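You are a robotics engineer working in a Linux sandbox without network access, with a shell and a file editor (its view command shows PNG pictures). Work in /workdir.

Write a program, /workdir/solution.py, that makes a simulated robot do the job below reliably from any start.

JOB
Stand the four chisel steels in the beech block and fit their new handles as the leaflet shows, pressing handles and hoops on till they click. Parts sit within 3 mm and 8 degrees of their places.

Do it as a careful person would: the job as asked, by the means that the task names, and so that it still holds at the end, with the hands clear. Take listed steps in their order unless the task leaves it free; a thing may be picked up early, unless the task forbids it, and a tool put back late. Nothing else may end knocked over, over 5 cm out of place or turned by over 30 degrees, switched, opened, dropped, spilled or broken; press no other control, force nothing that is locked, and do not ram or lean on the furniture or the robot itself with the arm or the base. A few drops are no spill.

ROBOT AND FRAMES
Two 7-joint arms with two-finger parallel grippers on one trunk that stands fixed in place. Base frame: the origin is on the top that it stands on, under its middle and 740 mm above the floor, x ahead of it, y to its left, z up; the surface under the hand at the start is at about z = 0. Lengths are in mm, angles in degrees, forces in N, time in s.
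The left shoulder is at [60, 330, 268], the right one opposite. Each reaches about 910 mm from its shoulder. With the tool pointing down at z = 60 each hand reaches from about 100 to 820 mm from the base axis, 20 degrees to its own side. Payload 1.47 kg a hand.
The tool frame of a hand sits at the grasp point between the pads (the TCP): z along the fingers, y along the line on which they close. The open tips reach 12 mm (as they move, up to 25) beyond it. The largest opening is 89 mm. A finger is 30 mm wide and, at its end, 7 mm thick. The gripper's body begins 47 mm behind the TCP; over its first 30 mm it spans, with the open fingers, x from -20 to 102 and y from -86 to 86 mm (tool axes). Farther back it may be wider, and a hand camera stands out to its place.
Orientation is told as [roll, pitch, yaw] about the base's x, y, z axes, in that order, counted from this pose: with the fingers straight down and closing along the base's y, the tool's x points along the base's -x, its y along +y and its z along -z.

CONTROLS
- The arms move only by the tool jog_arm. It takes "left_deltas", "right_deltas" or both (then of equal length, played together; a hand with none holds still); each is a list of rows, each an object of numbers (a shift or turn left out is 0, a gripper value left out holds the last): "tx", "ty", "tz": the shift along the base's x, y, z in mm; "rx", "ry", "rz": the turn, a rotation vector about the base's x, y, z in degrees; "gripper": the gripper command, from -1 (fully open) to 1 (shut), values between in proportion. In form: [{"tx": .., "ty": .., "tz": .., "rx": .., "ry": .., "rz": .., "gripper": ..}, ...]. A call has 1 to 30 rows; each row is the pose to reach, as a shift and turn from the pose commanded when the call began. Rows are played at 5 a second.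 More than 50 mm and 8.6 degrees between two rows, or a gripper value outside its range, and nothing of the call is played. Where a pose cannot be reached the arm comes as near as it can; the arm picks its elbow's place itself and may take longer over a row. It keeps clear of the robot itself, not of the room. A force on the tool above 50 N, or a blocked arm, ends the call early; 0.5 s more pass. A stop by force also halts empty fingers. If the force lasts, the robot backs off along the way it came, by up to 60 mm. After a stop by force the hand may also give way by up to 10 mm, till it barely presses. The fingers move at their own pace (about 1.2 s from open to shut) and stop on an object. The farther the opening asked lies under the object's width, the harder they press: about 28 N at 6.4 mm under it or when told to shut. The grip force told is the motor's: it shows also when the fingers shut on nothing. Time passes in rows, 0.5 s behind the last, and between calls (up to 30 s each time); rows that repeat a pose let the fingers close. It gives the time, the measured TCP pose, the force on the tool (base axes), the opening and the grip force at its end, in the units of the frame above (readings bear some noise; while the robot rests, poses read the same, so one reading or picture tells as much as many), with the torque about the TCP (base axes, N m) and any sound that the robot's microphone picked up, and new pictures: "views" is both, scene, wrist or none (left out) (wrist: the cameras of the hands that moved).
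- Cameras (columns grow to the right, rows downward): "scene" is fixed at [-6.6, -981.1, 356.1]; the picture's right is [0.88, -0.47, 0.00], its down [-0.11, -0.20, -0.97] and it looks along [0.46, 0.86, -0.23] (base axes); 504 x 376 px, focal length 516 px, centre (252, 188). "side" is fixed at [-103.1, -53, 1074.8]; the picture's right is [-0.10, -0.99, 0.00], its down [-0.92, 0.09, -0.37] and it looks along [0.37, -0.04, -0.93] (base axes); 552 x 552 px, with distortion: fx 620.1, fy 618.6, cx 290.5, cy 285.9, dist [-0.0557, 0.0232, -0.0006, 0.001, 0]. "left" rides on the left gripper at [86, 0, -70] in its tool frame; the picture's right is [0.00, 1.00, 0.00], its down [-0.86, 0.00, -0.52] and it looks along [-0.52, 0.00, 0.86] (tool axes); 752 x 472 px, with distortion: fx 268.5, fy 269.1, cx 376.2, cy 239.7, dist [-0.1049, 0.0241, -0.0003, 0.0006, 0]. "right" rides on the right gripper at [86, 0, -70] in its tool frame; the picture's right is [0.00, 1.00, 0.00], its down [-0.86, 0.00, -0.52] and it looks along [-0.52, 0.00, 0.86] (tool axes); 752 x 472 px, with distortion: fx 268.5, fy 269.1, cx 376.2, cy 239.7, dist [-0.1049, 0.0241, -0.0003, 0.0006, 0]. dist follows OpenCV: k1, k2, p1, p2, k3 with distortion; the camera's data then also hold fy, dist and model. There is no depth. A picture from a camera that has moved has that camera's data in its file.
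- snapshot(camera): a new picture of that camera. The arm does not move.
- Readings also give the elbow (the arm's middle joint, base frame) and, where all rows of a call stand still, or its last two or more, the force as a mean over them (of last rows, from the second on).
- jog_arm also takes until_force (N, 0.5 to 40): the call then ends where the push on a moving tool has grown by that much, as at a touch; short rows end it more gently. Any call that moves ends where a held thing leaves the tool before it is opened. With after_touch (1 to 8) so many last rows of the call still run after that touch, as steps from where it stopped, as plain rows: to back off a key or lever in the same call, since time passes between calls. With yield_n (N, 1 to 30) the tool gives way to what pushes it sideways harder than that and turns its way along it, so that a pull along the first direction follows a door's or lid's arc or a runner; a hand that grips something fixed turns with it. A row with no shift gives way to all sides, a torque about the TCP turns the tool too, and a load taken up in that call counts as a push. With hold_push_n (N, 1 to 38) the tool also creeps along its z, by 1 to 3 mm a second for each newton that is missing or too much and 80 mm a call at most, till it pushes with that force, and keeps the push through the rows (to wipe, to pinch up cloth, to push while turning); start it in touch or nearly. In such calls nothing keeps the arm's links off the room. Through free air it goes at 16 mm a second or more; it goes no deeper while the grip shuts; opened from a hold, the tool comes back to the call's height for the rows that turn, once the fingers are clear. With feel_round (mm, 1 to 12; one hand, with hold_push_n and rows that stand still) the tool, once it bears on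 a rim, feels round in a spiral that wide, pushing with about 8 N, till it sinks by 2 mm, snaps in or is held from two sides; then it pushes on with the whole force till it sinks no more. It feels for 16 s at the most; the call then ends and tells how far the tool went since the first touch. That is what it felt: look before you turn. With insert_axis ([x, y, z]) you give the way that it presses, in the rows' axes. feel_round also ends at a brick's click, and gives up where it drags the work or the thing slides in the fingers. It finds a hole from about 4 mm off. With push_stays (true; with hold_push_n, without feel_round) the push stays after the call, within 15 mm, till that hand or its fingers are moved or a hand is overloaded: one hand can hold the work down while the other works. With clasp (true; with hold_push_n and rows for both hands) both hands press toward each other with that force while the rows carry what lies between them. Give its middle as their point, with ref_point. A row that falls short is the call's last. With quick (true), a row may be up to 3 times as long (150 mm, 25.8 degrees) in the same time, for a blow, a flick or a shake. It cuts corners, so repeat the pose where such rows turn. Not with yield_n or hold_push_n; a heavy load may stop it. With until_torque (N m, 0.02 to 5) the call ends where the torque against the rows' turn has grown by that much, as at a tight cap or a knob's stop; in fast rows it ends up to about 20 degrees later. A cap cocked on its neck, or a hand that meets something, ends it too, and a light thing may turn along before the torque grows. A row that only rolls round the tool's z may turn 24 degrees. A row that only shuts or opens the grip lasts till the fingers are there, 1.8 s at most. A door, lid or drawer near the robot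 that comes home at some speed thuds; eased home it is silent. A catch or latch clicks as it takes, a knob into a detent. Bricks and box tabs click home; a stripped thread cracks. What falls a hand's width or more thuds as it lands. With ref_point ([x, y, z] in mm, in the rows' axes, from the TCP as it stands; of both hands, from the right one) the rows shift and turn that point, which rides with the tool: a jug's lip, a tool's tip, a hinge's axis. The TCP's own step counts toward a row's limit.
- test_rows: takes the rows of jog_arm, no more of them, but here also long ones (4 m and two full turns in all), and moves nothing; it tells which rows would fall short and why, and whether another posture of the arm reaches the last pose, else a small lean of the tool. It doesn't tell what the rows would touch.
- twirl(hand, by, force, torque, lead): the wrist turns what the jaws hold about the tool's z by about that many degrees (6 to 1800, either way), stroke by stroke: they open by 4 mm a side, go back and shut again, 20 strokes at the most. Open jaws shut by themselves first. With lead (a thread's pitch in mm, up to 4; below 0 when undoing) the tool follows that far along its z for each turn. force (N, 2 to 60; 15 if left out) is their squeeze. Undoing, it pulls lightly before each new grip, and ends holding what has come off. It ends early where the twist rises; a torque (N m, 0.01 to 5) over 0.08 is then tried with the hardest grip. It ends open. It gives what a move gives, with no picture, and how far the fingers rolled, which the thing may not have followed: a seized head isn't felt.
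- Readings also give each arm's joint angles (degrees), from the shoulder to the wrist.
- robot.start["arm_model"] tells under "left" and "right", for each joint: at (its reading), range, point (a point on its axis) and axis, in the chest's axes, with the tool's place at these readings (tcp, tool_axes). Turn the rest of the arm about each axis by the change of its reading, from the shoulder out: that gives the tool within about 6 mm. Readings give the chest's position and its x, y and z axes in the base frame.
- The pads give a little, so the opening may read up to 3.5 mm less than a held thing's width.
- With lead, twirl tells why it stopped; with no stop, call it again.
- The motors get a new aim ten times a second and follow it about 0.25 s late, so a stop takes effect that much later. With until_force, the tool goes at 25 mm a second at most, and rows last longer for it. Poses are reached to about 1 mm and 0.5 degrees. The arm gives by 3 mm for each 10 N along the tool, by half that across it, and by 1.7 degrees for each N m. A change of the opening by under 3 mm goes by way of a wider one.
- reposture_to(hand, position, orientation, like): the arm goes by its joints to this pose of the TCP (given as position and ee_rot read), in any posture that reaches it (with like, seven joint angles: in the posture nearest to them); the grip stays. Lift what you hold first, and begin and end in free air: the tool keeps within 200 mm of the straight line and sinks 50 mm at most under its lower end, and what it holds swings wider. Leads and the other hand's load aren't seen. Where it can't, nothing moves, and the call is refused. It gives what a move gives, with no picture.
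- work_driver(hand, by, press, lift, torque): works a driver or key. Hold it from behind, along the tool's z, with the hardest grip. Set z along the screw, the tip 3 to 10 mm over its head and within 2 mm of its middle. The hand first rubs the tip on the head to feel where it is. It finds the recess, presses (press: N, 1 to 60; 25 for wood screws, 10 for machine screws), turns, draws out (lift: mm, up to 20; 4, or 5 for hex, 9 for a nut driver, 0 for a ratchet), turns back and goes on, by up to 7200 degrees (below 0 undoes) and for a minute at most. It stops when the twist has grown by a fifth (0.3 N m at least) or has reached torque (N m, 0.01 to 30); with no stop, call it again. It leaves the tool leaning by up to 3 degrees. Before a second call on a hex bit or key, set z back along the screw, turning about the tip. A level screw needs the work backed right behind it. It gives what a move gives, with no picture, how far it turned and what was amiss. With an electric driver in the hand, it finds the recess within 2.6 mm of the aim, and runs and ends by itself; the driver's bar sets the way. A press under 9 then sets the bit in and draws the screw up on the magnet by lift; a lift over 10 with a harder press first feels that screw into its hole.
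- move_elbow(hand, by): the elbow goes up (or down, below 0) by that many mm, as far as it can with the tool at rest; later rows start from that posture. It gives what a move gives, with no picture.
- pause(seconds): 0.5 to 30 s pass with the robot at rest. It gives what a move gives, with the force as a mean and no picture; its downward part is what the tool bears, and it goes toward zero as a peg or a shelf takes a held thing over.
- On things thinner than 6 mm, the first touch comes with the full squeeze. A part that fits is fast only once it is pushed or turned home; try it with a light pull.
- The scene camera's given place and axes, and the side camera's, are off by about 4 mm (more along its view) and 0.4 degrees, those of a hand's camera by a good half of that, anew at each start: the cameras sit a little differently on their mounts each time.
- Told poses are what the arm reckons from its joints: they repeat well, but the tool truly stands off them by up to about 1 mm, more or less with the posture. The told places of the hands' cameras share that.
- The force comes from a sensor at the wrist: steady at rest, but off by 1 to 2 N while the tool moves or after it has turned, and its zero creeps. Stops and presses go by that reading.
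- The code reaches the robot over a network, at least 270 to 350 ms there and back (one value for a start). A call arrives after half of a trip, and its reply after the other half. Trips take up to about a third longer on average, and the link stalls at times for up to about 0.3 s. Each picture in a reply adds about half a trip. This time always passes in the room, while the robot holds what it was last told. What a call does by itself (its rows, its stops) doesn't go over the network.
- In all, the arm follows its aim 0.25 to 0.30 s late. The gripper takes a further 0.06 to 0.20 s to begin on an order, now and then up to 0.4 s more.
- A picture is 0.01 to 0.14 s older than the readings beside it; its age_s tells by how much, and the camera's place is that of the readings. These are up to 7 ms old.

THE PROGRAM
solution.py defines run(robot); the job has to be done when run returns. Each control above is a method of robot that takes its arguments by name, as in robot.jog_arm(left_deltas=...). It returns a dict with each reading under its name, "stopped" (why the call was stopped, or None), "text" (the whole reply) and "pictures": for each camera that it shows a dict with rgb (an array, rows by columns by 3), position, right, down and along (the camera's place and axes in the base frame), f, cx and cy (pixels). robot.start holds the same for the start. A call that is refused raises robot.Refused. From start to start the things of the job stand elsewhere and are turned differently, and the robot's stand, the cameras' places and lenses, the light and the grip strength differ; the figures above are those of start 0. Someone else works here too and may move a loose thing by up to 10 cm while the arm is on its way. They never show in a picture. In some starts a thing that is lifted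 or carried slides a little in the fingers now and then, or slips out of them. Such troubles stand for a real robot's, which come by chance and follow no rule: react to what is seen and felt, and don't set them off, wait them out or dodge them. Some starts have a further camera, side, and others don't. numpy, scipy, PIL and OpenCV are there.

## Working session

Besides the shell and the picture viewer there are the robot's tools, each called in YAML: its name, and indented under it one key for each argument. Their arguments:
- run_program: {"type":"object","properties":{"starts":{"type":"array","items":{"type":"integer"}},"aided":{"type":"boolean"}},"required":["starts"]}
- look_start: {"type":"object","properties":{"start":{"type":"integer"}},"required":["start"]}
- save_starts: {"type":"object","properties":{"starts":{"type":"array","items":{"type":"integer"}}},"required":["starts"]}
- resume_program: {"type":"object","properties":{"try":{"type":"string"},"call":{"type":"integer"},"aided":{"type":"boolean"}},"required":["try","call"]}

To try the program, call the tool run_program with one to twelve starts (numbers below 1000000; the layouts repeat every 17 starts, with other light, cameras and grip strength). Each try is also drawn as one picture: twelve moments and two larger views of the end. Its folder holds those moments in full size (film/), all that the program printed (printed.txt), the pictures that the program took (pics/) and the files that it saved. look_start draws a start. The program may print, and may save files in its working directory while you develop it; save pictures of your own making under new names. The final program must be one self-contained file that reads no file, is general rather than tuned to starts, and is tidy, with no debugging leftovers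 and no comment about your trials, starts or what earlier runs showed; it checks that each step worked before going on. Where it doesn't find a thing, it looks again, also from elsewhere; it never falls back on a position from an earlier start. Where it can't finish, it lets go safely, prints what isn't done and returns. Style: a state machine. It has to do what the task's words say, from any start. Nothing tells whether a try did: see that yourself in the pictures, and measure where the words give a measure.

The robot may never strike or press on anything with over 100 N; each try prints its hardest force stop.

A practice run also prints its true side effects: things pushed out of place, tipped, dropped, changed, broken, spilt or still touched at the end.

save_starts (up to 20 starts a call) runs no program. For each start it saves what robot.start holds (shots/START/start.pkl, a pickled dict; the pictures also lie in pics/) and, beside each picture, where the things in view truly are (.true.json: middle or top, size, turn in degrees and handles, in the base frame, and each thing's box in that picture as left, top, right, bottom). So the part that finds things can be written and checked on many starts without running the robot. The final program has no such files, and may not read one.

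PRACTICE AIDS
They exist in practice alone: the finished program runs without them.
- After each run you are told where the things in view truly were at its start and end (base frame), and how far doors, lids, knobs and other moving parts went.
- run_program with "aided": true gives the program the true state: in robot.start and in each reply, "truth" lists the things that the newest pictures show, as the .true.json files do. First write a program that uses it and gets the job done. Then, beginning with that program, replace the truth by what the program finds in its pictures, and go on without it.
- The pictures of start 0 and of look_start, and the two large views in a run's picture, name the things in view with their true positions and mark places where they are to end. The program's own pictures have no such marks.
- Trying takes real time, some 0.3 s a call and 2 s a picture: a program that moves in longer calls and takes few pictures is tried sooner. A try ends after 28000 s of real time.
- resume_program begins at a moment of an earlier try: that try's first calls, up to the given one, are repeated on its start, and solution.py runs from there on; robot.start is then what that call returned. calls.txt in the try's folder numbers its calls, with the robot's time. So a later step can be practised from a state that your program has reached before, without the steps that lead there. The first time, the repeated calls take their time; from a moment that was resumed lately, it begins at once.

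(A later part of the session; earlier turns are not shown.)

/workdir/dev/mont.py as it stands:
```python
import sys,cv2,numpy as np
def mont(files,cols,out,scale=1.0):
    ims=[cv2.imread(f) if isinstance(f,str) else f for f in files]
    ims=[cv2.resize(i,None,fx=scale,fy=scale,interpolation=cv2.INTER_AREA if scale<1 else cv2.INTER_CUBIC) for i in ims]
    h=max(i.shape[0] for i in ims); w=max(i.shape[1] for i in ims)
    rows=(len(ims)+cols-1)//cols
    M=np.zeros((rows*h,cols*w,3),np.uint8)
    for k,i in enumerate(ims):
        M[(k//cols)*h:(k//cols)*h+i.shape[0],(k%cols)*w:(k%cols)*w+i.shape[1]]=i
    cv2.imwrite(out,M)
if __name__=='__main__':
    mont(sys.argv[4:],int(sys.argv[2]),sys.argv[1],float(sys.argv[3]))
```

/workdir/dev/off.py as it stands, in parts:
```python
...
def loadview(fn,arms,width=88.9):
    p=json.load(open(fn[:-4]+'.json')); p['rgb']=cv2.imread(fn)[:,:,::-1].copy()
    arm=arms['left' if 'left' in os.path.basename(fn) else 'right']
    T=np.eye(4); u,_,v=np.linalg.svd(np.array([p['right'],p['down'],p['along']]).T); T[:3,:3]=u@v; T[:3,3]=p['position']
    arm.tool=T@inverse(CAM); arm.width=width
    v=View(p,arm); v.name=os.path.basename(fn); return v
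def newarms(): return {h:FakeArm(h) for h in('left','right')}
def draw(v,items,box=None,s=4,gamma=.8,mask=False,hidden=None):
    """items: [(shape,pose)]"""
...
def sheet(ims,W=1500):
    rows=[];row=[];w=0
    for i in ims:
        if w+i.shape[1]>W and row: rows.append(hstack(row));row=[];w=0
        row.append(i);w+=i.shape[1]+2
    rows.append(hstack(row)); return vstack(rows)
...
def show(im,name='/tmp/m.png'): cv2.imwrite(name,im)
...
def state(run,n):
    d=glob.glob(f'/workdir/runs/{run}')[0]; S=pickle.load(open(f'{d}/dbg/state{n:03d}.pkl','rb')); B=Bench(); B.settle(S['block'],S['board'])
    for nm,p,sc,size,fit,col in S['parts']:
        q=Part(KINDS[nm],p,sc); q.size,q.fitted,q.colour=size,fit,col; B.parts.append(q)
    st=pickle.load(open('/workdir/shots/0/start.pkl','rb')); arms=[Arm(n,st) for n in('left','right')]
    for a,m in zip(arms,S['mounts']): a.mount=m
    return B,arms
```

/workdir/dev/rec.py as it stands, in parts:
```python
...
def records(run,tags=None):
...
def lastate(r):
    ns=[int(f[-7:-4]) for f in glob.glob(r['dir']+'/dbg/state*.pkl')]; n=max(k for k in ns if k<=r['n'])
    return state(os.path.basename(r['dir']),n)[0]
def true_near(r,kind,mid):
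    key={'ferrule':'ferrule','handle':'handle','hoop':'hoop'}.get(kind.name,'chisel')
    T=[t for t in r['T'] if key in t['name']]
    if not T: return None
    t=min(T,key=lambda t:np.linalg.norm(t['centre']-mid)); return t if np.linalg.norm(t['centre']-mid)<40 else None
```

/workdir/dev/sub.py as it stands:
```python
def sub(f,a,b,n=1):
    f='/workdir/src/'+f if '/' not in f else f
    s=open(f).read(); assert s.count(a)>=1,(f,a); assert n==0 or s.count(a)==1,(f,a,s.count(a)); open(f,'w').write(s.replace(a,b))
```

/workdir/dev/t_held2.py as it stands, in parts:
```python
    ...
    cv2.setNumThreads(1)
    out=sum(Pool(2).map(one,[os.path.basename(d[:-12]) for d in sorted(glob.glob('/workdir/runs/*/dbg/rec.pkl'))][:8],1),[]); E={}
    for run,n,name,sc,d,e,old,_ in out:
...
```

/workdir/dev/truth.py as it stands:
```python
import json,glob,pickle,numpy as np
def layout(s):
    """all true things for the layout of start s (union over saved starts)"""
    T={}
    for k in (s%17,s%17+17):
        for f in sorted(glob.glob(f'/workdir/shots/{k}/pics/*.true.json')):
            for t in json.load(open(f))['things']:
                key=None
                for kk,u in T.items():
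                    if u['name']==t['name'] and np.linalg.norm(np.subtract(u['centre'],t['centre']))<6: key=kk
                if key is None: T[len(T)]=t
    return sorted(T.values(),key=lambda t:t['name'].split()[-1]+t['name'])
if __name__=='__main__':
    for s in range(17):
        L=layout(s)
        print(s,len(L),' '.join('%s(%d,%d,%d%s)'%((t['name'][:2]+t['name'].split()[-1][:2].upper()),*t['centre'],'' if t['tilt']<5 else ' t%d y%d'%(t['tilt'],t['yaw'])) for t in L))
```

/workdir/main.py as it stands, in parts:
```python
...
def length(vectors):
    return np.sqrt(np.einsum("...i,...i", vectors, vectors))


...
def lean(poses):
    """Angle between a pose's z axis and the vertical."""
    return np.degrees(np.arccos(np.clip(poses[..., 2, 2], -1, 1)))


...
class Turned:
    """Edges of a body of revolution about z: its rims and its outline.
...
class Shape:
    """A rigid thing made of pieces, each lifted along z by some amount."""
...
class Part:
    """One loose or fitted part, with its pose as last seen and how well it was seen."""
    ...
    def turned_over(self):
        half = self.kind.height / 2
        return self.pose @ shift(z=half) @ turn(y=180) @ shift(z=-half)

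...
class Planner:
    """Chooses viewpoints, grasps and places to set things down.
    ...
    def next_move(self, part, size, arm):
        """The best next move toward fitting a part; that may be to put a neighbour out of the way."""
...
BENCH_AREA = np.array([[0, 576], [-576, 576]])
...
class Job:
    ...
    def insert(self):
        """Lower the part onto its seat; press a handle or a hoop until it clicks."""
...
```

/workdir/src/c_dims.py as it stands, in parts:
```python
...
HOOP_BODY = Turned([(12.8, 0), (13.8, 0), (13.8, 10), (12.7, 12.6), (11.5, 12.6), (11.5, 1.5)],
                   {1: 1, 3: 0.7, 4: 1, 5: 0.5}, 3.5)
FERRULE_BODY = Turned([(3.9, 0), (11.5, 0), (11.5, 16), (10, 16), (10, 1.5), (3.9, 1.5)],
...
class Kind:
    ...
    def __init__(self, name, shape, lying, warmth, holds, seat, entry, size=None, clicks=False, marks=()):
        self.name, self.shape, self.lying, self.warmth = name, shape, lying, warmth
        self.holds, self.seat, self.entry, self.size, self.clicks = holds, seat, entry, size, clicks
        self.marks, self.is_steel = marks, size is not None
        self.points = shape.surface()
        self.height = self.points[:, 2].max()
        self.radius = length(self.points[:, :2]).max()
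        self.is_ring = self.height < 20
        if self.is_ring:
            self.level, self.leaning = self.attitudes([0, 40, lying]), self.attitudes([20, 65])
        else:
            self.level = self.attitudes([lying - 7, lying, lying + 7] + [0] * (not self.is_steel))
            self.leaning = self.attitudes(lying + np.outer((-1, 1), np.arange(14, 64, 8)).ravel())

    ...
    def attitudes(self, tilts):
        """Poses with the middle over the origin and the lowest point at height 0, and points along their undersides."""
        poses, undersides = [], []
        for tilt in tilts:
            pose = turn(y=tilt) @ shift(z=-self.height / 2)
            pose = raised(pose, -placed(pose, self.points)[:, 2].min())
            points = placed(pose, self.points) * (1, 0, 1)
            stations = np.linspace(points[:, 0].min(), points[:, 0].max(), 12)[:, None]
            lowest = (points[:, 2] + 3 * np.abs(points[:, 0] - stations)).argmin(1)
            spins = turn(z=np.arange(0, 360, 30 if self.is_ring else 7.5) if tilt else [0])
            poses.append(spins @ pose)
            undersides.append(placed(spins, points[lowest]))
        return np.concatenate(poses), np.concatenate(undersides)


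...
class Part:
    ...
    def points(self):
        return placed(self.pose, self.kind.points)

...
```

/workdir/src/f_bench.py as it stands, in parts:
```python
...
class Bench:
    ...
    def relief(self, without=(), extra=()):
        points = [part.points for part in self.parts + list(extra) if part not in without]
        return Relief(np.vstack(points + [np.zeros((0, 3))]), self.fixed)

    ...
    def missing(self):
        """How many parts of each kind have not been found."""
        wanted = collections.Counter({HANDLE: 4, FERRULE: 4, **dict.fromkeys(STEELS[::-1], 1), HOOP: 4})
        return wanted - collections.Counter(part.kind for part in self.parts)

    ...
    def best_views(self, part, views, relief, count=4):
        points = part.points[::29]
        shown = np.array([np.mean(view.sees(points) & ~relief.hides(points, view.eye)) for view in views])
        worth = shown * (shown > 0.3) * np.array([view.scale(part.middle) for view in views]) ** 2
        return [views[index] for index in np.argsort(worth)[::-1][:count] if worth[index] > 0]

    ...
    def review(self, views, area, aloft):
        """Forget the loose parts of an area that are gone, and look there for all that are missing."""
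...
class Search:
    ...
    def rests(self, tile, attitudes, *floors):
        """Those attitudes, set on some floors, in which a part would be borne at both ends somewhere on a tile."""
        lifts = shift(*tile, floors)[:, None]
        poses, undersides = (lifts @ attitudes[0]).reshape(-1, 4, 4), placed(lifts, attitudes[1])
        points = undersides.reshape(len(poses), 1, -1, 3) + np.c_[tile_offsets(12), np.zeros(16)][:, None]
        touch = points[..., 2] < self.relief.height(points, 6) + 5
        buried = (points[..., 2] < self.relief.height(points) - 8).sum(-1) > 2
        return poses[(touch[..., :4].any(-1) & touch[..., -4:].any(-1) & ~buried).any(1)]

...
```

View /tmp/m.png

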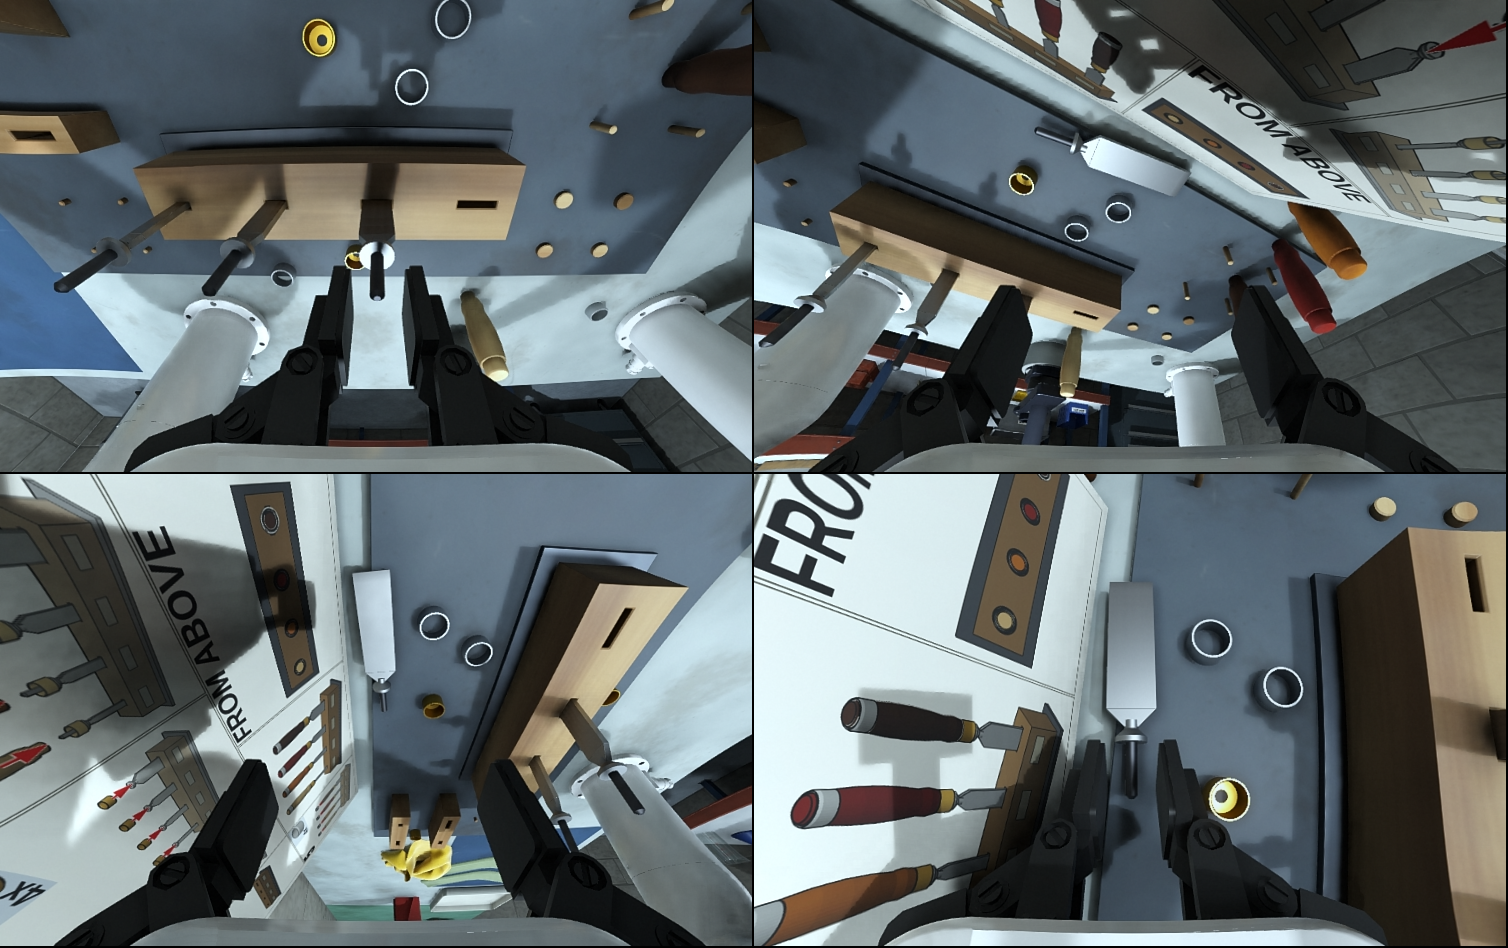

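```bash
cd /workdir/dev; ls ../runs/020_start52/pics | grep png | tr '\n' ' '; cat > v.py <<'E'
from off import *
F=[f for f in sorted(glob.glob('/workdir/runs/020_start52/pics/*.png')) if 150<=int(os.path.basename(f)[:3])]
show(sheet([cv2.imread(f) for f in F[2:6]],1520)); print(F[2:6])
E
python v.py
```

```text
000_left.png 000_right.png 000_scene.png 000_side.png 007_left.png 010_left.png 012_left.png 015_left.png 017_left.png 021_left.png 024_left.png 029_right.png 032_right.png 034_right.png 037_right.png 039_right.png 043_right.png 046_right.png 051_left.png 055_left.png 064_left.png 072_left.png 074_left.png 078_left.png 086_left.png 094_left.png 096_left.png 100_left.png 108_left.png 114_left.png 116_left.png 118_left.png 122_left.png 130_left.png 136_left.png 138_left.png 139_left.png 140_left.png 145_left.png 147_left.png 149_left.png 152_left.png 156_right.png 163_left.png 165_left.png 167_left.png 169_left.png 172_left.png 175_left.png 177_left.png 181_right.png 184_right.png 186_right.png 188_right.png 190_right.png 193_right.png 196_right.png 201_left.png 203_left.png 205_left.png 207_left.png 209_left.png 213_left.png 215_left.png 219_right.png 221_right.png 224_right.png 227_right.png 229_right.png 232_right.png 234_right.png 239_left.png 241_left.png 243_left.png 245_left.png 247_left.png 250_left.png 252_left.png 257_right.png 259_right.png 261_right.png 263_right.png 265_right.png 268_right.png 271_right.png 276_left.png 278_left.png 280_left.png 282_left.png 284_left.png 287_left.png 289_left.png 294_right.png 296_right.png 298_right.png 300_right.png 302_right.png 305_right.png 307_right.png ['/workdir/runs/020_start52/pics/163_left.png', '/workdir/runs/020_start52/pics/165_left.png', '/workdir/runs/020_start52/pics/167_left.png', '/workdir/runs/020_start52/pics/169_left.png']
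```

View /tmp/m.png

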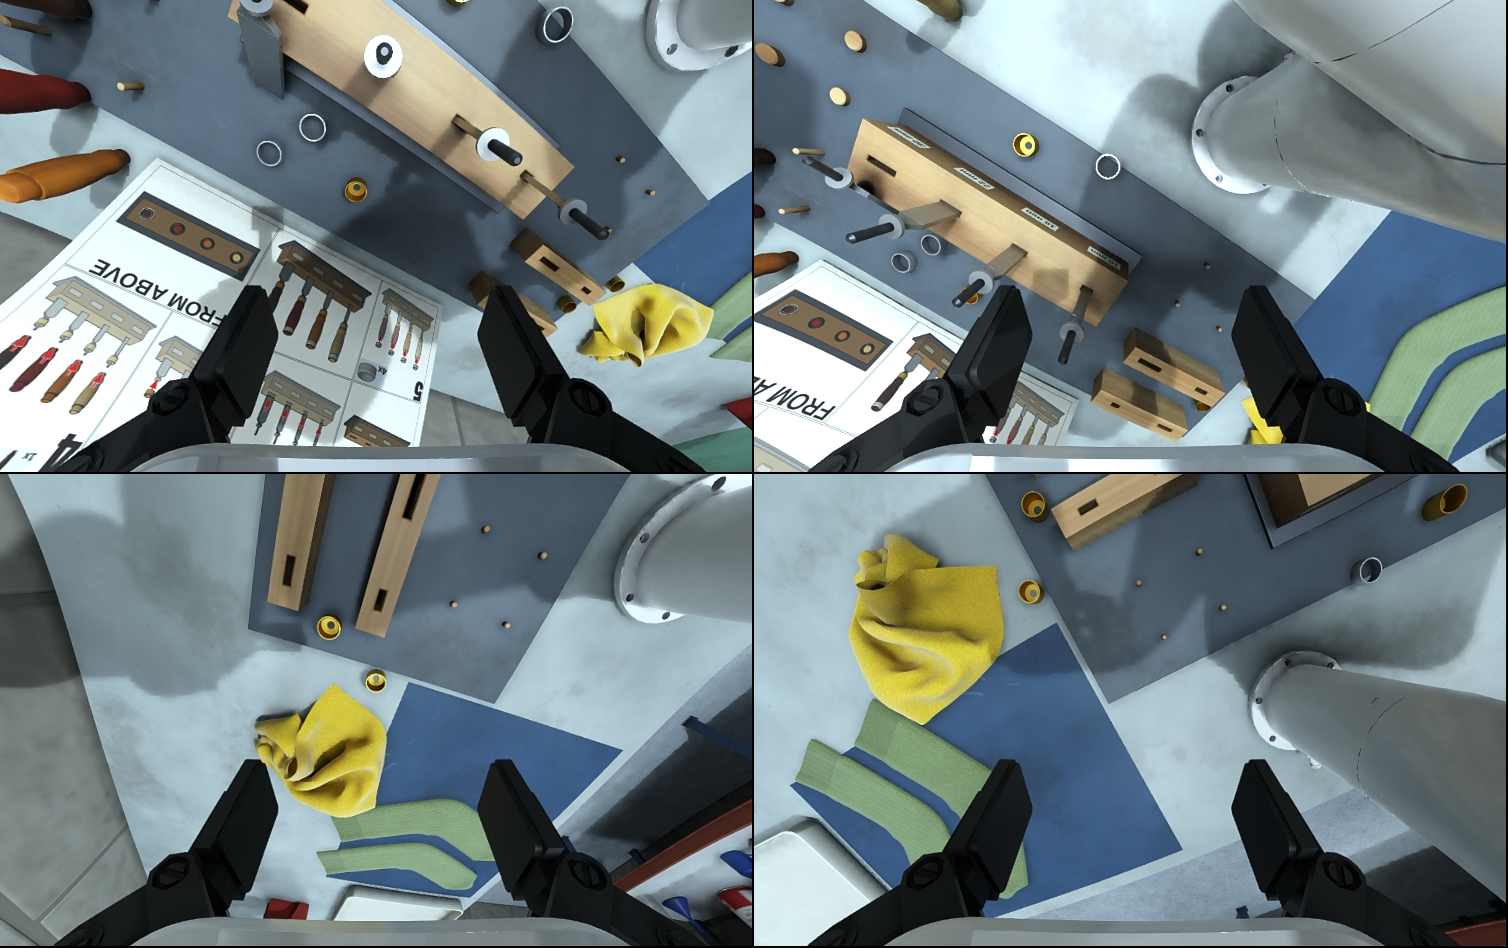

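```bash
cd /workdir; python - <<'E'
import sys; sys.path.insert(0,'dev')
from sub import sub
sub('c_dims.py','self.leaning = self.attitudes(lying + np.outer((-1, 1), np.arange(14, 64, 8)).ravel())','self.leaning = self.attitudes(lying + np.r_[-78:-13:8, 14:79:8])')
sub('c_dims.py','lowest = (points[:, 2] + 3 * np.abs(points[:, 0] - stations)).argmin(1)','lowest = (points[:, 2] * np.sin(np.radians(tilt or 90)) + 3 * np.abs(points[:, 0] - stations)).argmin(1)')
sub('f_bench.py','''        return poses[(touch[..., :4].any(-1) & touch[..., -4:].any(-1) & ~buried).any(1)]''','''        span = np.where(touch.any(-1), 11 - touch.argmax(-1) - touch[..., ::-1].argmax(-1), 0)
        return poses[((span > 3) & ~buried).any(1)]''')
sub('f_bench.py','would be borne at both ends somewhere on a tile','would be borne at two places somewhere on a tile')
E
bash dev/build.sh; cd dev; cat > t_lost.py <<'E'
from off import *
def load(run,n,lo,hi):
    B,arms=state(run,n); A=newarms()
    for a in arms: A[a.name].mount=a.mount
    F=[f for f in sorted(glob.glob(f'/workdir/runs/{run}/pics/*.png')) if lo<=int(os.path.basename(f)[:3])<=hi and ('left' in f or 'right' in f)]
    return B,arms,[loadview(f,A) for f in F]
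if __name__=='__main__':
    for lo,hi,area in((147,156,np.array([[140,380],[-84,156]])),(163,196,BENCH_AREA)):
        B,arms,V=load('020_start52',117,lo,hi)
        for p in B.parts:
            if p.fitted: B.stacks[p.size].append(p)
        known=list(B.parts); t=time.process_time(); B.review(V,area,True)
        print(len(V),[(p.kind.name,p.middle,round(lean(p.pose)),p.score) for p in B.parts if p not in known],list(k.name for k in B.missing()),time.process_time()-t)
    new=[p for p in B.parts if p not in known]
    if new:
        p=new[0]; show(sheet([draw(v,[(p.kind.shape,p.pose)],s=3) for v in B.best_views(p,V,B.relief([p]))]))
        m=Planner(B,arms).next_move(p,3,arms[0]); print(m and (m.cost,m.fits,m.arm.name,180-lean(m.pick),m.width))
E
python t_lost.py
```

```text
4 [('30 mm steel', array([318.  ,  31.7 ,  71.98]), 34, np.float64(0.5975122205979714))] [] 14.016811729
14 [('30 mm steel', array([318.31,  31.8 ,  71.96]), 34, np.float64(0.5869371177089002))] [] 75.569093076
(np.float64(2.0836577272529513), True, 'left', np.float64(18.825668067005154), 6.6)
```

```bash
cd /workdir/dev; cat t_ori.py; grep -l "tilt': 1[78]" -r /dev/null; python - <<'E'
from off import *
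for s in range(17):
    L=layout(s+34); print(s,[(t['tilt']) for t in L if 'hoop' in t['name']],[(t['tilt']) for t in L if 'ferr' in t['name']],[(t['tilt']) for t in L if 'handle' in t['name']],[(t['tilt']) for t in L if 'chisel' in t['name']])
E
```

```text
from rec import *
ims=[]
for run in sys.argv[2:]:
  for r in records(run,['orient']):
    K=r['K']
    if K.name!=sys.argv[1]: continue
    P=Part(K,r['pose']); t=true_near(r,K,P.middle); B=lastate(r); B.parts=[q for q in B.parts if length(q.middle-P.middle)>14]; rel=B.relief()
    if abs(lean(P.pose)-t['tilt'])>90: P.pose=P.turned_over()
    Q=Part(K,P.turned_over()); V=r['V']; B.fit(P,V,rel); B.fit(Q,V,rel)
    sc=lambda p:[round(float(refine(K.shape,p.pose,[v],shift(*p.middle),[.3,.3,.1,.01,.01,.01],rel.hides,1)[1]),2) for v in V]
    print(run,r['n'],t['tilt'],'%.2f %.2f'%(P.score,Q.score),sc(P),sc(Q),'%.0f %.0f'%(lean(P.pose),lean(Q.pose)),['%.0f/%.0f'%(length(v.eye-P.middle),np.degrees(np.arccos((v.eye-P.middle)[2]/length(v.eye-P.middle)))) for v in V])
    if t['tilt']>170 or P.score-Q.score<.12:
        ims+=[draw(V[-1],[(K.shape,p.pose)],s=4) for p in (P,Q)]
show(sheet(ims,1400))
0 [0, 40, 0, 0] [0, 0, 0, 0] [0, 0, 88, 0] [86, 1, 1, 1]
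1 [0, 0, 0, 0] [0, 0, 0, 0] [0, 0, 0, 0] [86, 1, 1, 1]
2 [0, 0, 42, 43] [0, 0, 0, 0] [87, 0, 0, 0] [78, 1, 1, 1]
3 [0, 180, 0, 0] [39, 0, 0, 0] [0, 0, 0, 0] [89, 1, 1, 1]
4 [0, 0, 0, 43] [0, 0, 0, 0] [0, 0, 0, 0] [86, 1, 1, 1]
5 [0, 0, 0, 0] [0, 90, 0, 0] [89, 0, 0, 0] [94, 1, 1, 1]
6 [0, 180, 0, 0] [0, 0, 0, 0] [0, 0, 0, 0] [90, 1, 1, 1]
7 [0, 0, 43, 0] [0, 45, 0, 0] [0, 0, 0, 0] [90, 1, 1, 1]
8 [0, 0, 0, 39] [0, 0, 0, 0] [0, 0, 0, 0] [93, 1, 1, 1]
9 [0, 0, 0, 0] [0, 0, 0, 0] [0, 0, 0, 0] [89, 1, 1, 1]
10 [0, 0, 0, 0] [0, 90, 0, 0] [0, 0, 0, 0] [86, 1, 1, 1]
11 [0, 0, 0, 0] [0, 0, 0, 0] [0, 0, 0, 0] [86, 1, 1, 1]
12 [0, 0, 0, 33] [0, 0, 0, 0] [0, 0, 0, 0] [86, 1, 1, 1]
13 [40, 0, 0, 0] [0, 0, 42, 0] [0, 0, 98, 0] [86, 1, 1, 1]
14 [0, 0, 0, 0] [0, 38, 0, 0] [0, 0, 0, 0] [90, 1, 1, 1]
15 [0, 0, 0, 0] [0, 0, 0, 0] [0, 0, 0, 88] [89, 1, 1, 1]
16 [46, 0, 0, 0] [0, 0, 0, 0] [0, 88, 0, 88] [86, 1, 1, 1]
```

```bash
cd /workdir/dev; cat > t_ori2.py <<'E'
from rec import *
from multiprocessing import Pool
cv2.setNumThreads(1)
D=[]
for d in sorted(glob.glob('/workdir/runs/*/dbg/rec.pkl')):
  run=os.path.basename(d[:-12])
  for r in records(run,['orient']):
    K=r['K']
    if K.name!='hoop' or not r['T']: continue
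    P=Part(K,r['pose']); t=true_near(r,K,P.middle); B=lastate(r); B.parts=[q for q in B.parts if length(q.middle-P.middle)>14]; rel=B.relief()
    if abs(lean(P.pose)-t['tilt'])>90: P.pose=P.turned_over()
    D.append((run,r['n'],t['tilt'],P.pose,r['V'],B,rel))
print([(d[0][-2:],d[2]) for d in D])
def ev(a):
    prof,rims=a; HOOP.shape=Shape(Turned(prof,rims,3.5)); out=[]
    for run,n,tilt,pose,V,B,rel in D:
        P=Part(HOOP,pose); Q=Part(HOOP,P.turned_over()); B.fit(P,V,rel); B.fit(Q,V,rel); out.append((tilt,P.score,P.score-Q.score))
    o=np.array(out); up=o[:,0]<10; dn=o[:,0]>170; rest=~up&~dn
    return '%s %s up %.2f min %.2f mean %.2f | down %s %s | other %s'%('' if prof is P0 else prof,rims,o[up,1].mean(),o[up,2].min(),o[up,2].mean(),np.round(o[dn,1],2),np.round(o[dn,2],2),np.round(o[rest,2],2))
P0=[(12.8, 0), (13.8, 0), (13.8, 10), (12.7, 12.6), (11.5, 12.6), (11.5, 1.5)]
if __name__=='__main__':
    A=[(P0,r) for r in ({1:1,3:.7,4:1,5:.5},{0:.7,1:1,3:.7,4:1,5:.5},{0:1,1:1,3:1,4:1,5:.5},{0:1,1:1,3:1,4:1},{0:1,1:1,3:1,4:1,5:.25},{0:1,1:1,2:.3,3:1,4:1,5:.25})]
    for l in Pool(2).imap(ev,A): print(l[l.index('{'):])
E
python t_ori2.py
```

```text
[('t3', 0), ('t3', 0), ('t3', 0), ('t3', 180), ('t3', 90), ('t3', 0), ('t3', 0), ('t5', 0), ('t5', 0), ('t5', 0), ('t5', 0), ('51', 0), ('51', 0), ('51', 0), ('51', 38), ('51', 0), ('57', 0), ('57', 0), ('57', 0), ('57', 180), ('64', 0), ('64', 0), ('64', 0), ('64', 39), ('64', 0), ('65', 0), ('65', 0), ('65', 0), ('65', 0)]
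{1: 1, 3: 0.7, 4: 1, 5: 0.5} up 0.71 min 0.09 mean 0.20 | down [0.71 0.61] [0.12 0.01] | other [0.12 0.2  0.2 ]
{0: 0.7, 1: 1, 3: 0.7, 4: 1, 5: 0.5} up 0.70 min 0.06 mean 0.14 | down [0.75 0.66] [0.18 0.06] | other [0.17 0.12 0.15]
{0: 1, 1: 1, 3: 1, 4: 1, 5: 0.5} up 0.71 min 0.06 mean 0.13 | down [0.75 0.68] [0.16 0.06] | other [0.18 0.13 0.13]
{0: 1, 1: 1, 3: 1, 4: 1} up 0.73 min 0.08 mean 0.15 | down [0.79 0.71] [0.18 0.08] | other [0.16 0.17 0.15]
{0: 1, 1: 1, 3: 1, 4: 1, 5: 0.25} up 0.72 min 0.07 mean 0.14 | down [0.77 0.69] [0.17 0.07] | other [0.17 0.14 0.15]
{0: 1, 1: 1, 2: 0.3, 3: 1, 4: 1, 5: 0.25} up 0.70 min 0.08 mean 0.13 | down [0.75 0.68] [0.15 0.08] | other [0.16 0.14 0.11]
```

```bash
cd /workdir/dev; cat > v.py <<'E'
from t_ori2 import *
def prof(a=12.8,R=13.8,c=10,H=12.6,t=12.7,i=11.5,l=1.5): return [(a,0),(R,0),(R,c),(t,H),(i,H),(i,l)]
rims={0:1,1:1,3:1,4:1}
V=[dict(),dict(a=12.4),dict(a=12.0),dict(a=13.1),dict(t=12.4),dict(t=13),dict(i=11.2),dict(i=11.8),dict(R=13.5),dict(R=14.1),dict(c=11),dict(H=12.2),dict(H=13),dict(l=3)]
for v,l in zip(V,Pool(2).imap(ev,[(prof(**v),rims) for v in V])): print(v,l[l.index('} up')+2:])
E
python v.py
```

```text
[('t3', 0), ('t3', 0), ('t3', 0), ('t3', 180), ('t3', 90), ('t3', 0), ('t3', 0), ('t5', 0), ('t5', 0), ('t5', 0), ('t5', 0), ('51', 0), ('51', 0), ('51', 0), ('51', 38), ('51', 0), ('57', 0), ('57', 0), ('57', 0), ('57', 180), ('64', 0), ('64', 0), ('64', 0), ('64', 39), ('64', 0), ('65', 0), ('65', 0), ('65', 0), ('65', 0)]
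{} up 0.73 min 0.08 mean 0.15 | down [0.79 0.71] [0.18 0.08] | other [0.16 0.17 0.15]
{'a': 12.4} up 0.72 min 0.05 mean 0.14 | down [0.81 0.72] [0.2  0.09] | other [0.18 0.17 0.12]
{'a': 12.0} up 0.71 min 0.06 mean 0.13 | down [0.77 0.7 ] [0.16 0.07] | other [0.14 0.16 0.15]
{'a': 13.1} up 0.73 min 0.06 mean 0.16 | down [0.79 0.7 ] [0.18 0.08] | other [0.12 0.19 0.15]
{'t': 12.4} up 0.73 min 0.06 mean 0.15 | down [0.79 0.71] [0.12 0.08] | other [0.16 0.18 0.13]
{'t': 13} up 0.71 min 0.06 mean 0.14 | down [0.78 0.69] [0.15 0.07] | other [0.14 0.1  0.07]
{'i': 11.2} up 0.69 min 0.05 mean 0.11 | down [0.78 0.71] [0.21 0.1 ] | other [0.15 0.13 0.11]
{'i': 11.8} up 0.73 min 0.09 mean 0.15 | down [0.76 0.7 ] [0.1  0.05] | other [0.17 0.16 0.18]
{'R': 13.5} up 0.72 min 0.04 mean 0.12 | down [0.76 0.71] [0.16 0.07] | other [0.13 0.14 0.05]
{'R': 14.1} up 0.70 min 0.10 mean 0.16 | down [0.73 0.67] [0.13 0.06] | other [0.17 0.16 0.13]
{'c': 11} up 0.73 min 0.06 mean 0.14 | down [0.81 0.71] [0.21 0.07] | other [0.16 0.15 0.12]
{'H': 12.2} up 0.72 min 0.04 mean 0.14 | down [0.78 0.7 ] [0.19 0.04] | other [0.15 0.17 0.12]
{'H': 13} up 0.72 min 0.05 mean 0.14 | down [0.76 0.69] [0.15 0.07] | other [0.15 0.16 0.13]
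{'l': 3} up 0.71 min 0.07 mean 0.14 | down [0.79 0.71] [0.19 0.08] | other [0.16 0.16 0.15]
```

```bash
cd /workdir; python - <<'E'
import sys; sys.path.insert(0,'dev')
from sub import sub
sub('c_dims.py','{1: 1, 3: 0.7, 4: 1, 5: 0.5}, 3.5)','{0: 1, 1: 1, 3: 1, 4: 1}, 3.5)')
E
bash dev/build.sh; for r in 64 65; do grep -E "locate| check |measure_seat .*axis|snap" runs/020_start$r/log.txt | cut -c1-130; echo; done | head -120
```

```text
#36 t76 locate 10 mm steel [468.9 336.3  87.4] -> slot 0
    check 0.56 [ -1.3   0.4 -41.2] axis [ 1.8 -0.1] TRUE[ 0.1 -1.1 -0.4] t1 y-91
#56 t147 locate 16 mm steel [388.9 416.4  87.3] -> slot 1
    check 0.58 [ -1.3   0.5 -40.6] axis [ 0.9 -0. ] TRUE[ 0.3 -0.4 -0.9] t0 y-90
#73 t184 locate 22 mm steel [469.  416.3  87.4] -> slot 2
    check 0.52 [ -1.4   0.2 -41.5] axis [ 1.5 -0.2] TRUE[ 0.3 -1.5 -0. ] t1 y-89
#90 t222 locate 30 mm steel [487.   30.2  18.3] -> slot 3
#109 t266 locate 30 mm steel [459.7 211.5  18.2] -> slot 3
    check 0.66 [ -1.5   0.3 -41.1] axis [ 2. -0.] TRUE[-0.1 -0.1 -0.3] t1 y-90
#129 t310 locate ferrule [285.  448.8  19.9] -> slot 0
    measure_seat 0.65 [ -0.9   0.5 -41.9] axis [1.4 0.1] TRUE[ 0.1 -1.5  0.2] t1 y-91
    check 0.60 [ 2.6  0.6 70.5] axis [ 2.5 -0.1] TRUE[-0.1 -1.4 -0.2] t2
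#148 t348 locate ferrule [445.1 113.3  19.5] -> slot 1
    measure_seat 0.56 [ -0.8   0.7 -42. ] axis [ 0.2 -0.1] TRUE[ 0.5 -0.4  0.3] t0 y-90
    check 0.60 [ 1.3  0.6 70.4] axis [ 2.  -0.1] TRUE[ 0.3 -0.3 -0. ] t1
#167 t384 locate ferrule [184.8 389.6   8.2] -> slot 2
    measure_seat 0.64 [ -0.5   0.3 -41.9] axis [0.9 0.5] TRUE[ 0.3 -1.7  0.4] t1 y-89
    check 0.61 [ 2.   0.3 70.7] axis [ 2. -0.] TRUE[-0.4 -1.1 -0.2] t1
#186 t421 locate ferrule [205.3 119.4  13.7] -> slot 3
#211 t482 locate ferrule [205.5 119.1  14.2] -> slot 3
#222 t511 locate ferrule [205.1 120.   13.1] -> slot 3
#248 t569 locate ferrule [239.7 161.6  22.5] -> slot 3
#277 t644 locate ferrule [239.6 111.6  19. ] -> slot 3
    measure_seat 0.55 [ -0.4   0.7 -41.9] axis [1.8 0.1] TRUE[-1.  -0.6  0.6] t1 y-90
    check 0.54 [ 3.2  1.4 69.7] axis [1.9 0.3] TRUE[-1.6 -1.1  0.9] t1
#300 t694 locate handle [459.6  81.5  26.4] -> slot 2
    measure_seat 0.50 [ -1.2   0.6 -41.9] axis [1.6 0.3] TRUE[ 0.7 -1.9  0.5] t1
   #317 jog_arm 3 STOP row 17:  heard: snap [336.   48.5 217.5] F [ 0.1 -0.6 -1.8] w 30.3
#319 t734 locate handle [509.7 -60.5  68.9] -> slot 0
    measure_seat 0.46 [ -0.1  -0.4 -42. ] axis [1.4 0.4] TRUE[ 0.1 -1.1  0.3] t2
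   #338 jog_arm 8 STOP row 5:  heard: snap [340.9 217.  217. ] F [ 0.4 -0.1  0.7] w 30.3
#340 t782 locate handle [ 186.9 -102.2   57.2] -> slot 1
    measure_seat 0.53 [ -0.1   0.4 -42. ] axis [0.9 0.5] TRUE[ 0.1 -1.2  0.4] t1
    measure_seat 0.55 [ -0.7   0.4 -42. ] axis [1.1 0.5] TRUE[ 0.3 -1.1  0.4] t1
   #361 jog_arm 3 STOP row 17:  heard: snap [339.9 143.3 218.7] F [ 0.2  0.3 -1.7] w 30.7
#363 t837 locate handle [ 323.4 -309.9   56.7] -> slot 3
    measure_seat 0.49 [ -0.   -0.5 -42. ] axis [0.9 0.4] TRUE[-0.  -0.1  0.6] t1
    measure_seat 0.44 [ -0.4  -0.2 -42. ] axis [1.1 0.4] TRUE[ 0.  -0.5  0.6] t1
   #382 jog_arm 3 STOP row 18:  heard: snap [338.7 -15.8 216.1] F [ 0.  -0.3 -2.1] w 30.3
#384 t883 locate hoop [236.9 -18.9  17.3] -> slot 0
    measure_seat 0.60 [  0.4   0.3 -42. ] axis [-0.7  0.3] TRUE[-0.4 -1.   1. ] t1
    measure_seat 0.64 [ -0.1   0.5 -42. ] axis [-0.6  0.3] TRUE[-0.2 -1.   1. ] t1
   #405 jog_arm 3 STOP row 11:  heard: snap [332.5 219.9 269.9] F [ 0.2 -0.2 -0.6] w 27.4
#407 t932 locate hoop [ 329.4 -254.1   17.2] -> slot 1
    measure_seat 0.62 [ -1.3   0.1 -42. ] axis [ 1.8 -0. ] TRUE[-0.3  0.2  0.2] t2
   #427 jog_arm 3 STOP row 12:  heard: snap [341.2 139.7 268.6] F [-0.6 -0.1 -1. ] w 27.8
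#429 t977 locate hoop [ 484.1 -241.3   17.2] -> slot 2
    measure_seat 0.59 [  0.6  -0.6 -42. ] axis [-0.7  0.2] TRUE[ 0.4 -0.6  1.2] t0
    measure_seat 0.54 [ -0.3  -0.3 -42. ] axis [-0.5  0.2] TRUE[ 0.5 -1.   1.3] t0
   #447 jog_arm 3 STOP row 11:  heard: snap [334.8  60.5 269.1] F [ 0.1 -0.2 -0.3] w 27.8
#449 t1015 locate hoop [ 222.1 -291.9   13.1] -> slot 3
#475 t1074 locate hoop [ 259.4 -258.4   16.7] -> slot 3
    measure_seat 0.67 [ -0.4   0.5 -42. ] axis [1.7 0.1] TRUE[-0.6 -1.5  1.4] t2
   #504 jog_arm 3 STOP row 12:  heard: snap [342.7 -15.3 269.2] F [0.2 0.  0.5] w 26.6

#35 t67 locate 10 mm steel [416.9  85.2  87.4] -> slot 0
    check 0.65 [ -0.8  -0.8 -41.6] axis [0.3 0. ] TRUE[ 1.  -0.8  0.2] t0 y-90
#54 t138 locate 16 mm steel [337.7 165.6  87.4] -> slot 1
    check 0.62 [  0.9  -0.2 -41. ] axis [-1.   0.1] TRUE[ 0.7 -0.8 -0.3] t1 y-88
#72 t175 locate 22 mm steel [417.6 165.4  87.4] -> slot 2
    check 0.56 [  1.2   0.8 -41.5] axis [-1.6 -0.1] TRUE[ 1.2 -1.4  0.2] t2 y-90
#101 t230 locate 30 mm steel [ 159.7 -140.6   14.7] -> slot 3
#125 t288 locate 30 mm steel [408.5 -59.4  17.9] -> slot 3
    check 0.62 [ -0.4  -0.7 -41.8] axis [0.3 0.1] TRUE[0.3 0.5 0.5] t0 y-90
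#144 t332 locate ferrule [332.4 214.6  19.7] -> slot 0
    measure_seat 0.59 [ -0.2   0.8 -42. ] axis [-0.1  0. ] TRUE[ 1.  -0.9  0.6] t0 y-90
    check 0.54 [-1.9  0.7 69.7] axis [-1.6  0.1] TRUE[ 0.8 -1.8  0.9] t1
#166 t380 locate ferrule [ 427.7 -158.    19.4] -> slot 1
    measure_seat 0.57 [ -0.8   0.4 -42. ] axis [-0.5 -0.1] TRUE[ 1.  -0.4  0.6] t1 y-88
    check 0.52 [-1.9  0.6 70.8] axis [0.3 0.4] TRUE[ 1.3  0.2 -0.1] t1
#188 t426 locate ferrule [137.6 -59.8   7.9] -> slot 2
    measure_seat 0.54 [ -0.1   0.7 -41.9] axis [-1.5  0.1] TRUE[ 1.4 -0.9  0.6] t2 y-90
    check 0.52 [-2.6  0.9 70.6] axis [-0.7 -0.3] TRUE[ 1.  -0.9  0.1] t2
#208 t465 locate ferrule [266.5 252.   13.5] -> slot 3
#235 t528 locate ferrule [218.2 210.4  19.4] -> slot 3
    measure_seat 0.52 [ -0.8  -0.2 -42. ] axis [ 0.3 -0.1] TRUE[0.7 0.2 0.7] t0 y-90
    check 0.58 [ 1.7 -0.3 71.1] axis [1. 0.] TRUE[ 0.4  0.2 -0.4] t1
#262 t596 locate handle [ 366.9 -325.3   68.7] -> slot 0
    measure_seat 0.44 [ -0.5  -0.5 -42. ] axis [-0.8  0.2] TRUE[ 0.8 -1.   0.7] t1
   #277 jog_arm 3 STOP row 18:  heard: snap [285.1 -32.9 217.6] F [ 0.  -0.1 -1.1] w 31.3
#279 t630 locate handle [ 369.9 -175.2   68.8] -> slot 1
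    measure_seat 0.46 [ -0.    0.3 -42. ] axis [-1.1  0.1] TRUE[1.8 0.3 0.7] t1
   #295 jog_arm 3 STOP row 18:  heard: snap [ 281.9 -108.   218.3] F [ 0.4  0.  -1.4] w 30.7
#297 t667 locate handle [ 369.8 -255.3   68.7] -> slot 2
    measure_seat 0.48 [ -0.2   0.2 -42. ] axis [-1.3  0.2] TRUE[ 1.3 -0.7  0.7] t2
   #312 jog_arm 3 STOP row 18:  heard: snap [ 282.1 -185.1  217.3] F [ 0.2  0.1 -1.7] w 30.4
#314 t701 locate handle [ 223.7 -527.    68.6] -> slot 3
    measure_seat 0.53 [ -2.1  -0.2 -41.9] axis [ 1.7 -0.2] TRUE[0.8 0.5 0.7] t1
    measure_seat 0.53 [ -1.5  -0.3 -42. ] axis [ 1.4 -0.1] TRUE[0.8 0.3 0.7] t1
   #330 jog_arm 3 STOP row 17:  heard: snap [ 292.2 -267.5  215.6] F [ 0.   0.  -1.6] w 30.7
#332 t740 locate hoop [ 376.8 -118.1   17.6] -> slot 0
    measure_seat 0.62 [  1.2  -0.  -42. ] axis [-1.7 -0. ] TRUE[1.5 0.  1.4] t1
   #349 jog_arm 3 STOP row 12:  heard: snap [275.5 -33.4 272.1] F [ 0.1  0.2 -1.6] w 27.5
#351 t772 locate hoop [ 105.8 -122.8    6. ] -> slot 1
    measure_seat 0.71 [  0.7   0.2 -42. ] axis [-1.2  0.1] TRUE[ 0.3 -0.5  1.4] t1
   #373 jog_arm 3 STOP row 11:  heard: snap [ 278.9 -113.4  273.9] F [ 0.  -0.1 -1.7] w 27.5
#375 t823 locate hoop [  24.1 -441.1    6.2] -> slot 2
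    measure_seat 0.71 [  0.6   0.1 -41.9] axis [-1.3 -0.1] TRUE[0.6 0.1 1.4] t1
   #395 jog_arm 3 STOP row 11:  heard: snap [ 282.3 -187.5  274.5] F [ 0.2  0.4 -1.3] w 27.3
#397 t871 locate hoop [ 454.5 -269.    17.5] -> slot 3
    measure_seat 0.63 [ -1.3   0.4 -42. ] axis [1.8 0.1] TRUE[ 1.  -0.7  0.5] t2
   #414 jog_arm 3 STOP row 11:  heard: snap [ 292.3 -266.6  268.5] F [-0.4  0.2 -2.3] w 26.7
```

```bash
cd /workdir; python - <<'E'
import cv2,numpy as np
a=cv2.imread('start0/pics/000_side.png'); b=cv2.imread('runs/020_start65/film.png'); print(a.shape,b.shape)
cv2.imwrite('/tmp/m.png',b)
E
ls start0 start0/pics; cat runs/020_start65/printed.txt | tail -5
```

```text
(552, 552, 3) (1000, 1280, 3)
start0:
pics

start0/pics:
000_left.json
000_left.png
000_right.json
000_right.png
000_scene.json
000_scene.png
000_side.json
000_side.png
#90 the 22 mm steel stopped 41 mm short of its seat
#418 All four chisels are fitted.
1 troubles calls 418 t 911 cpu 57 MB 220
```

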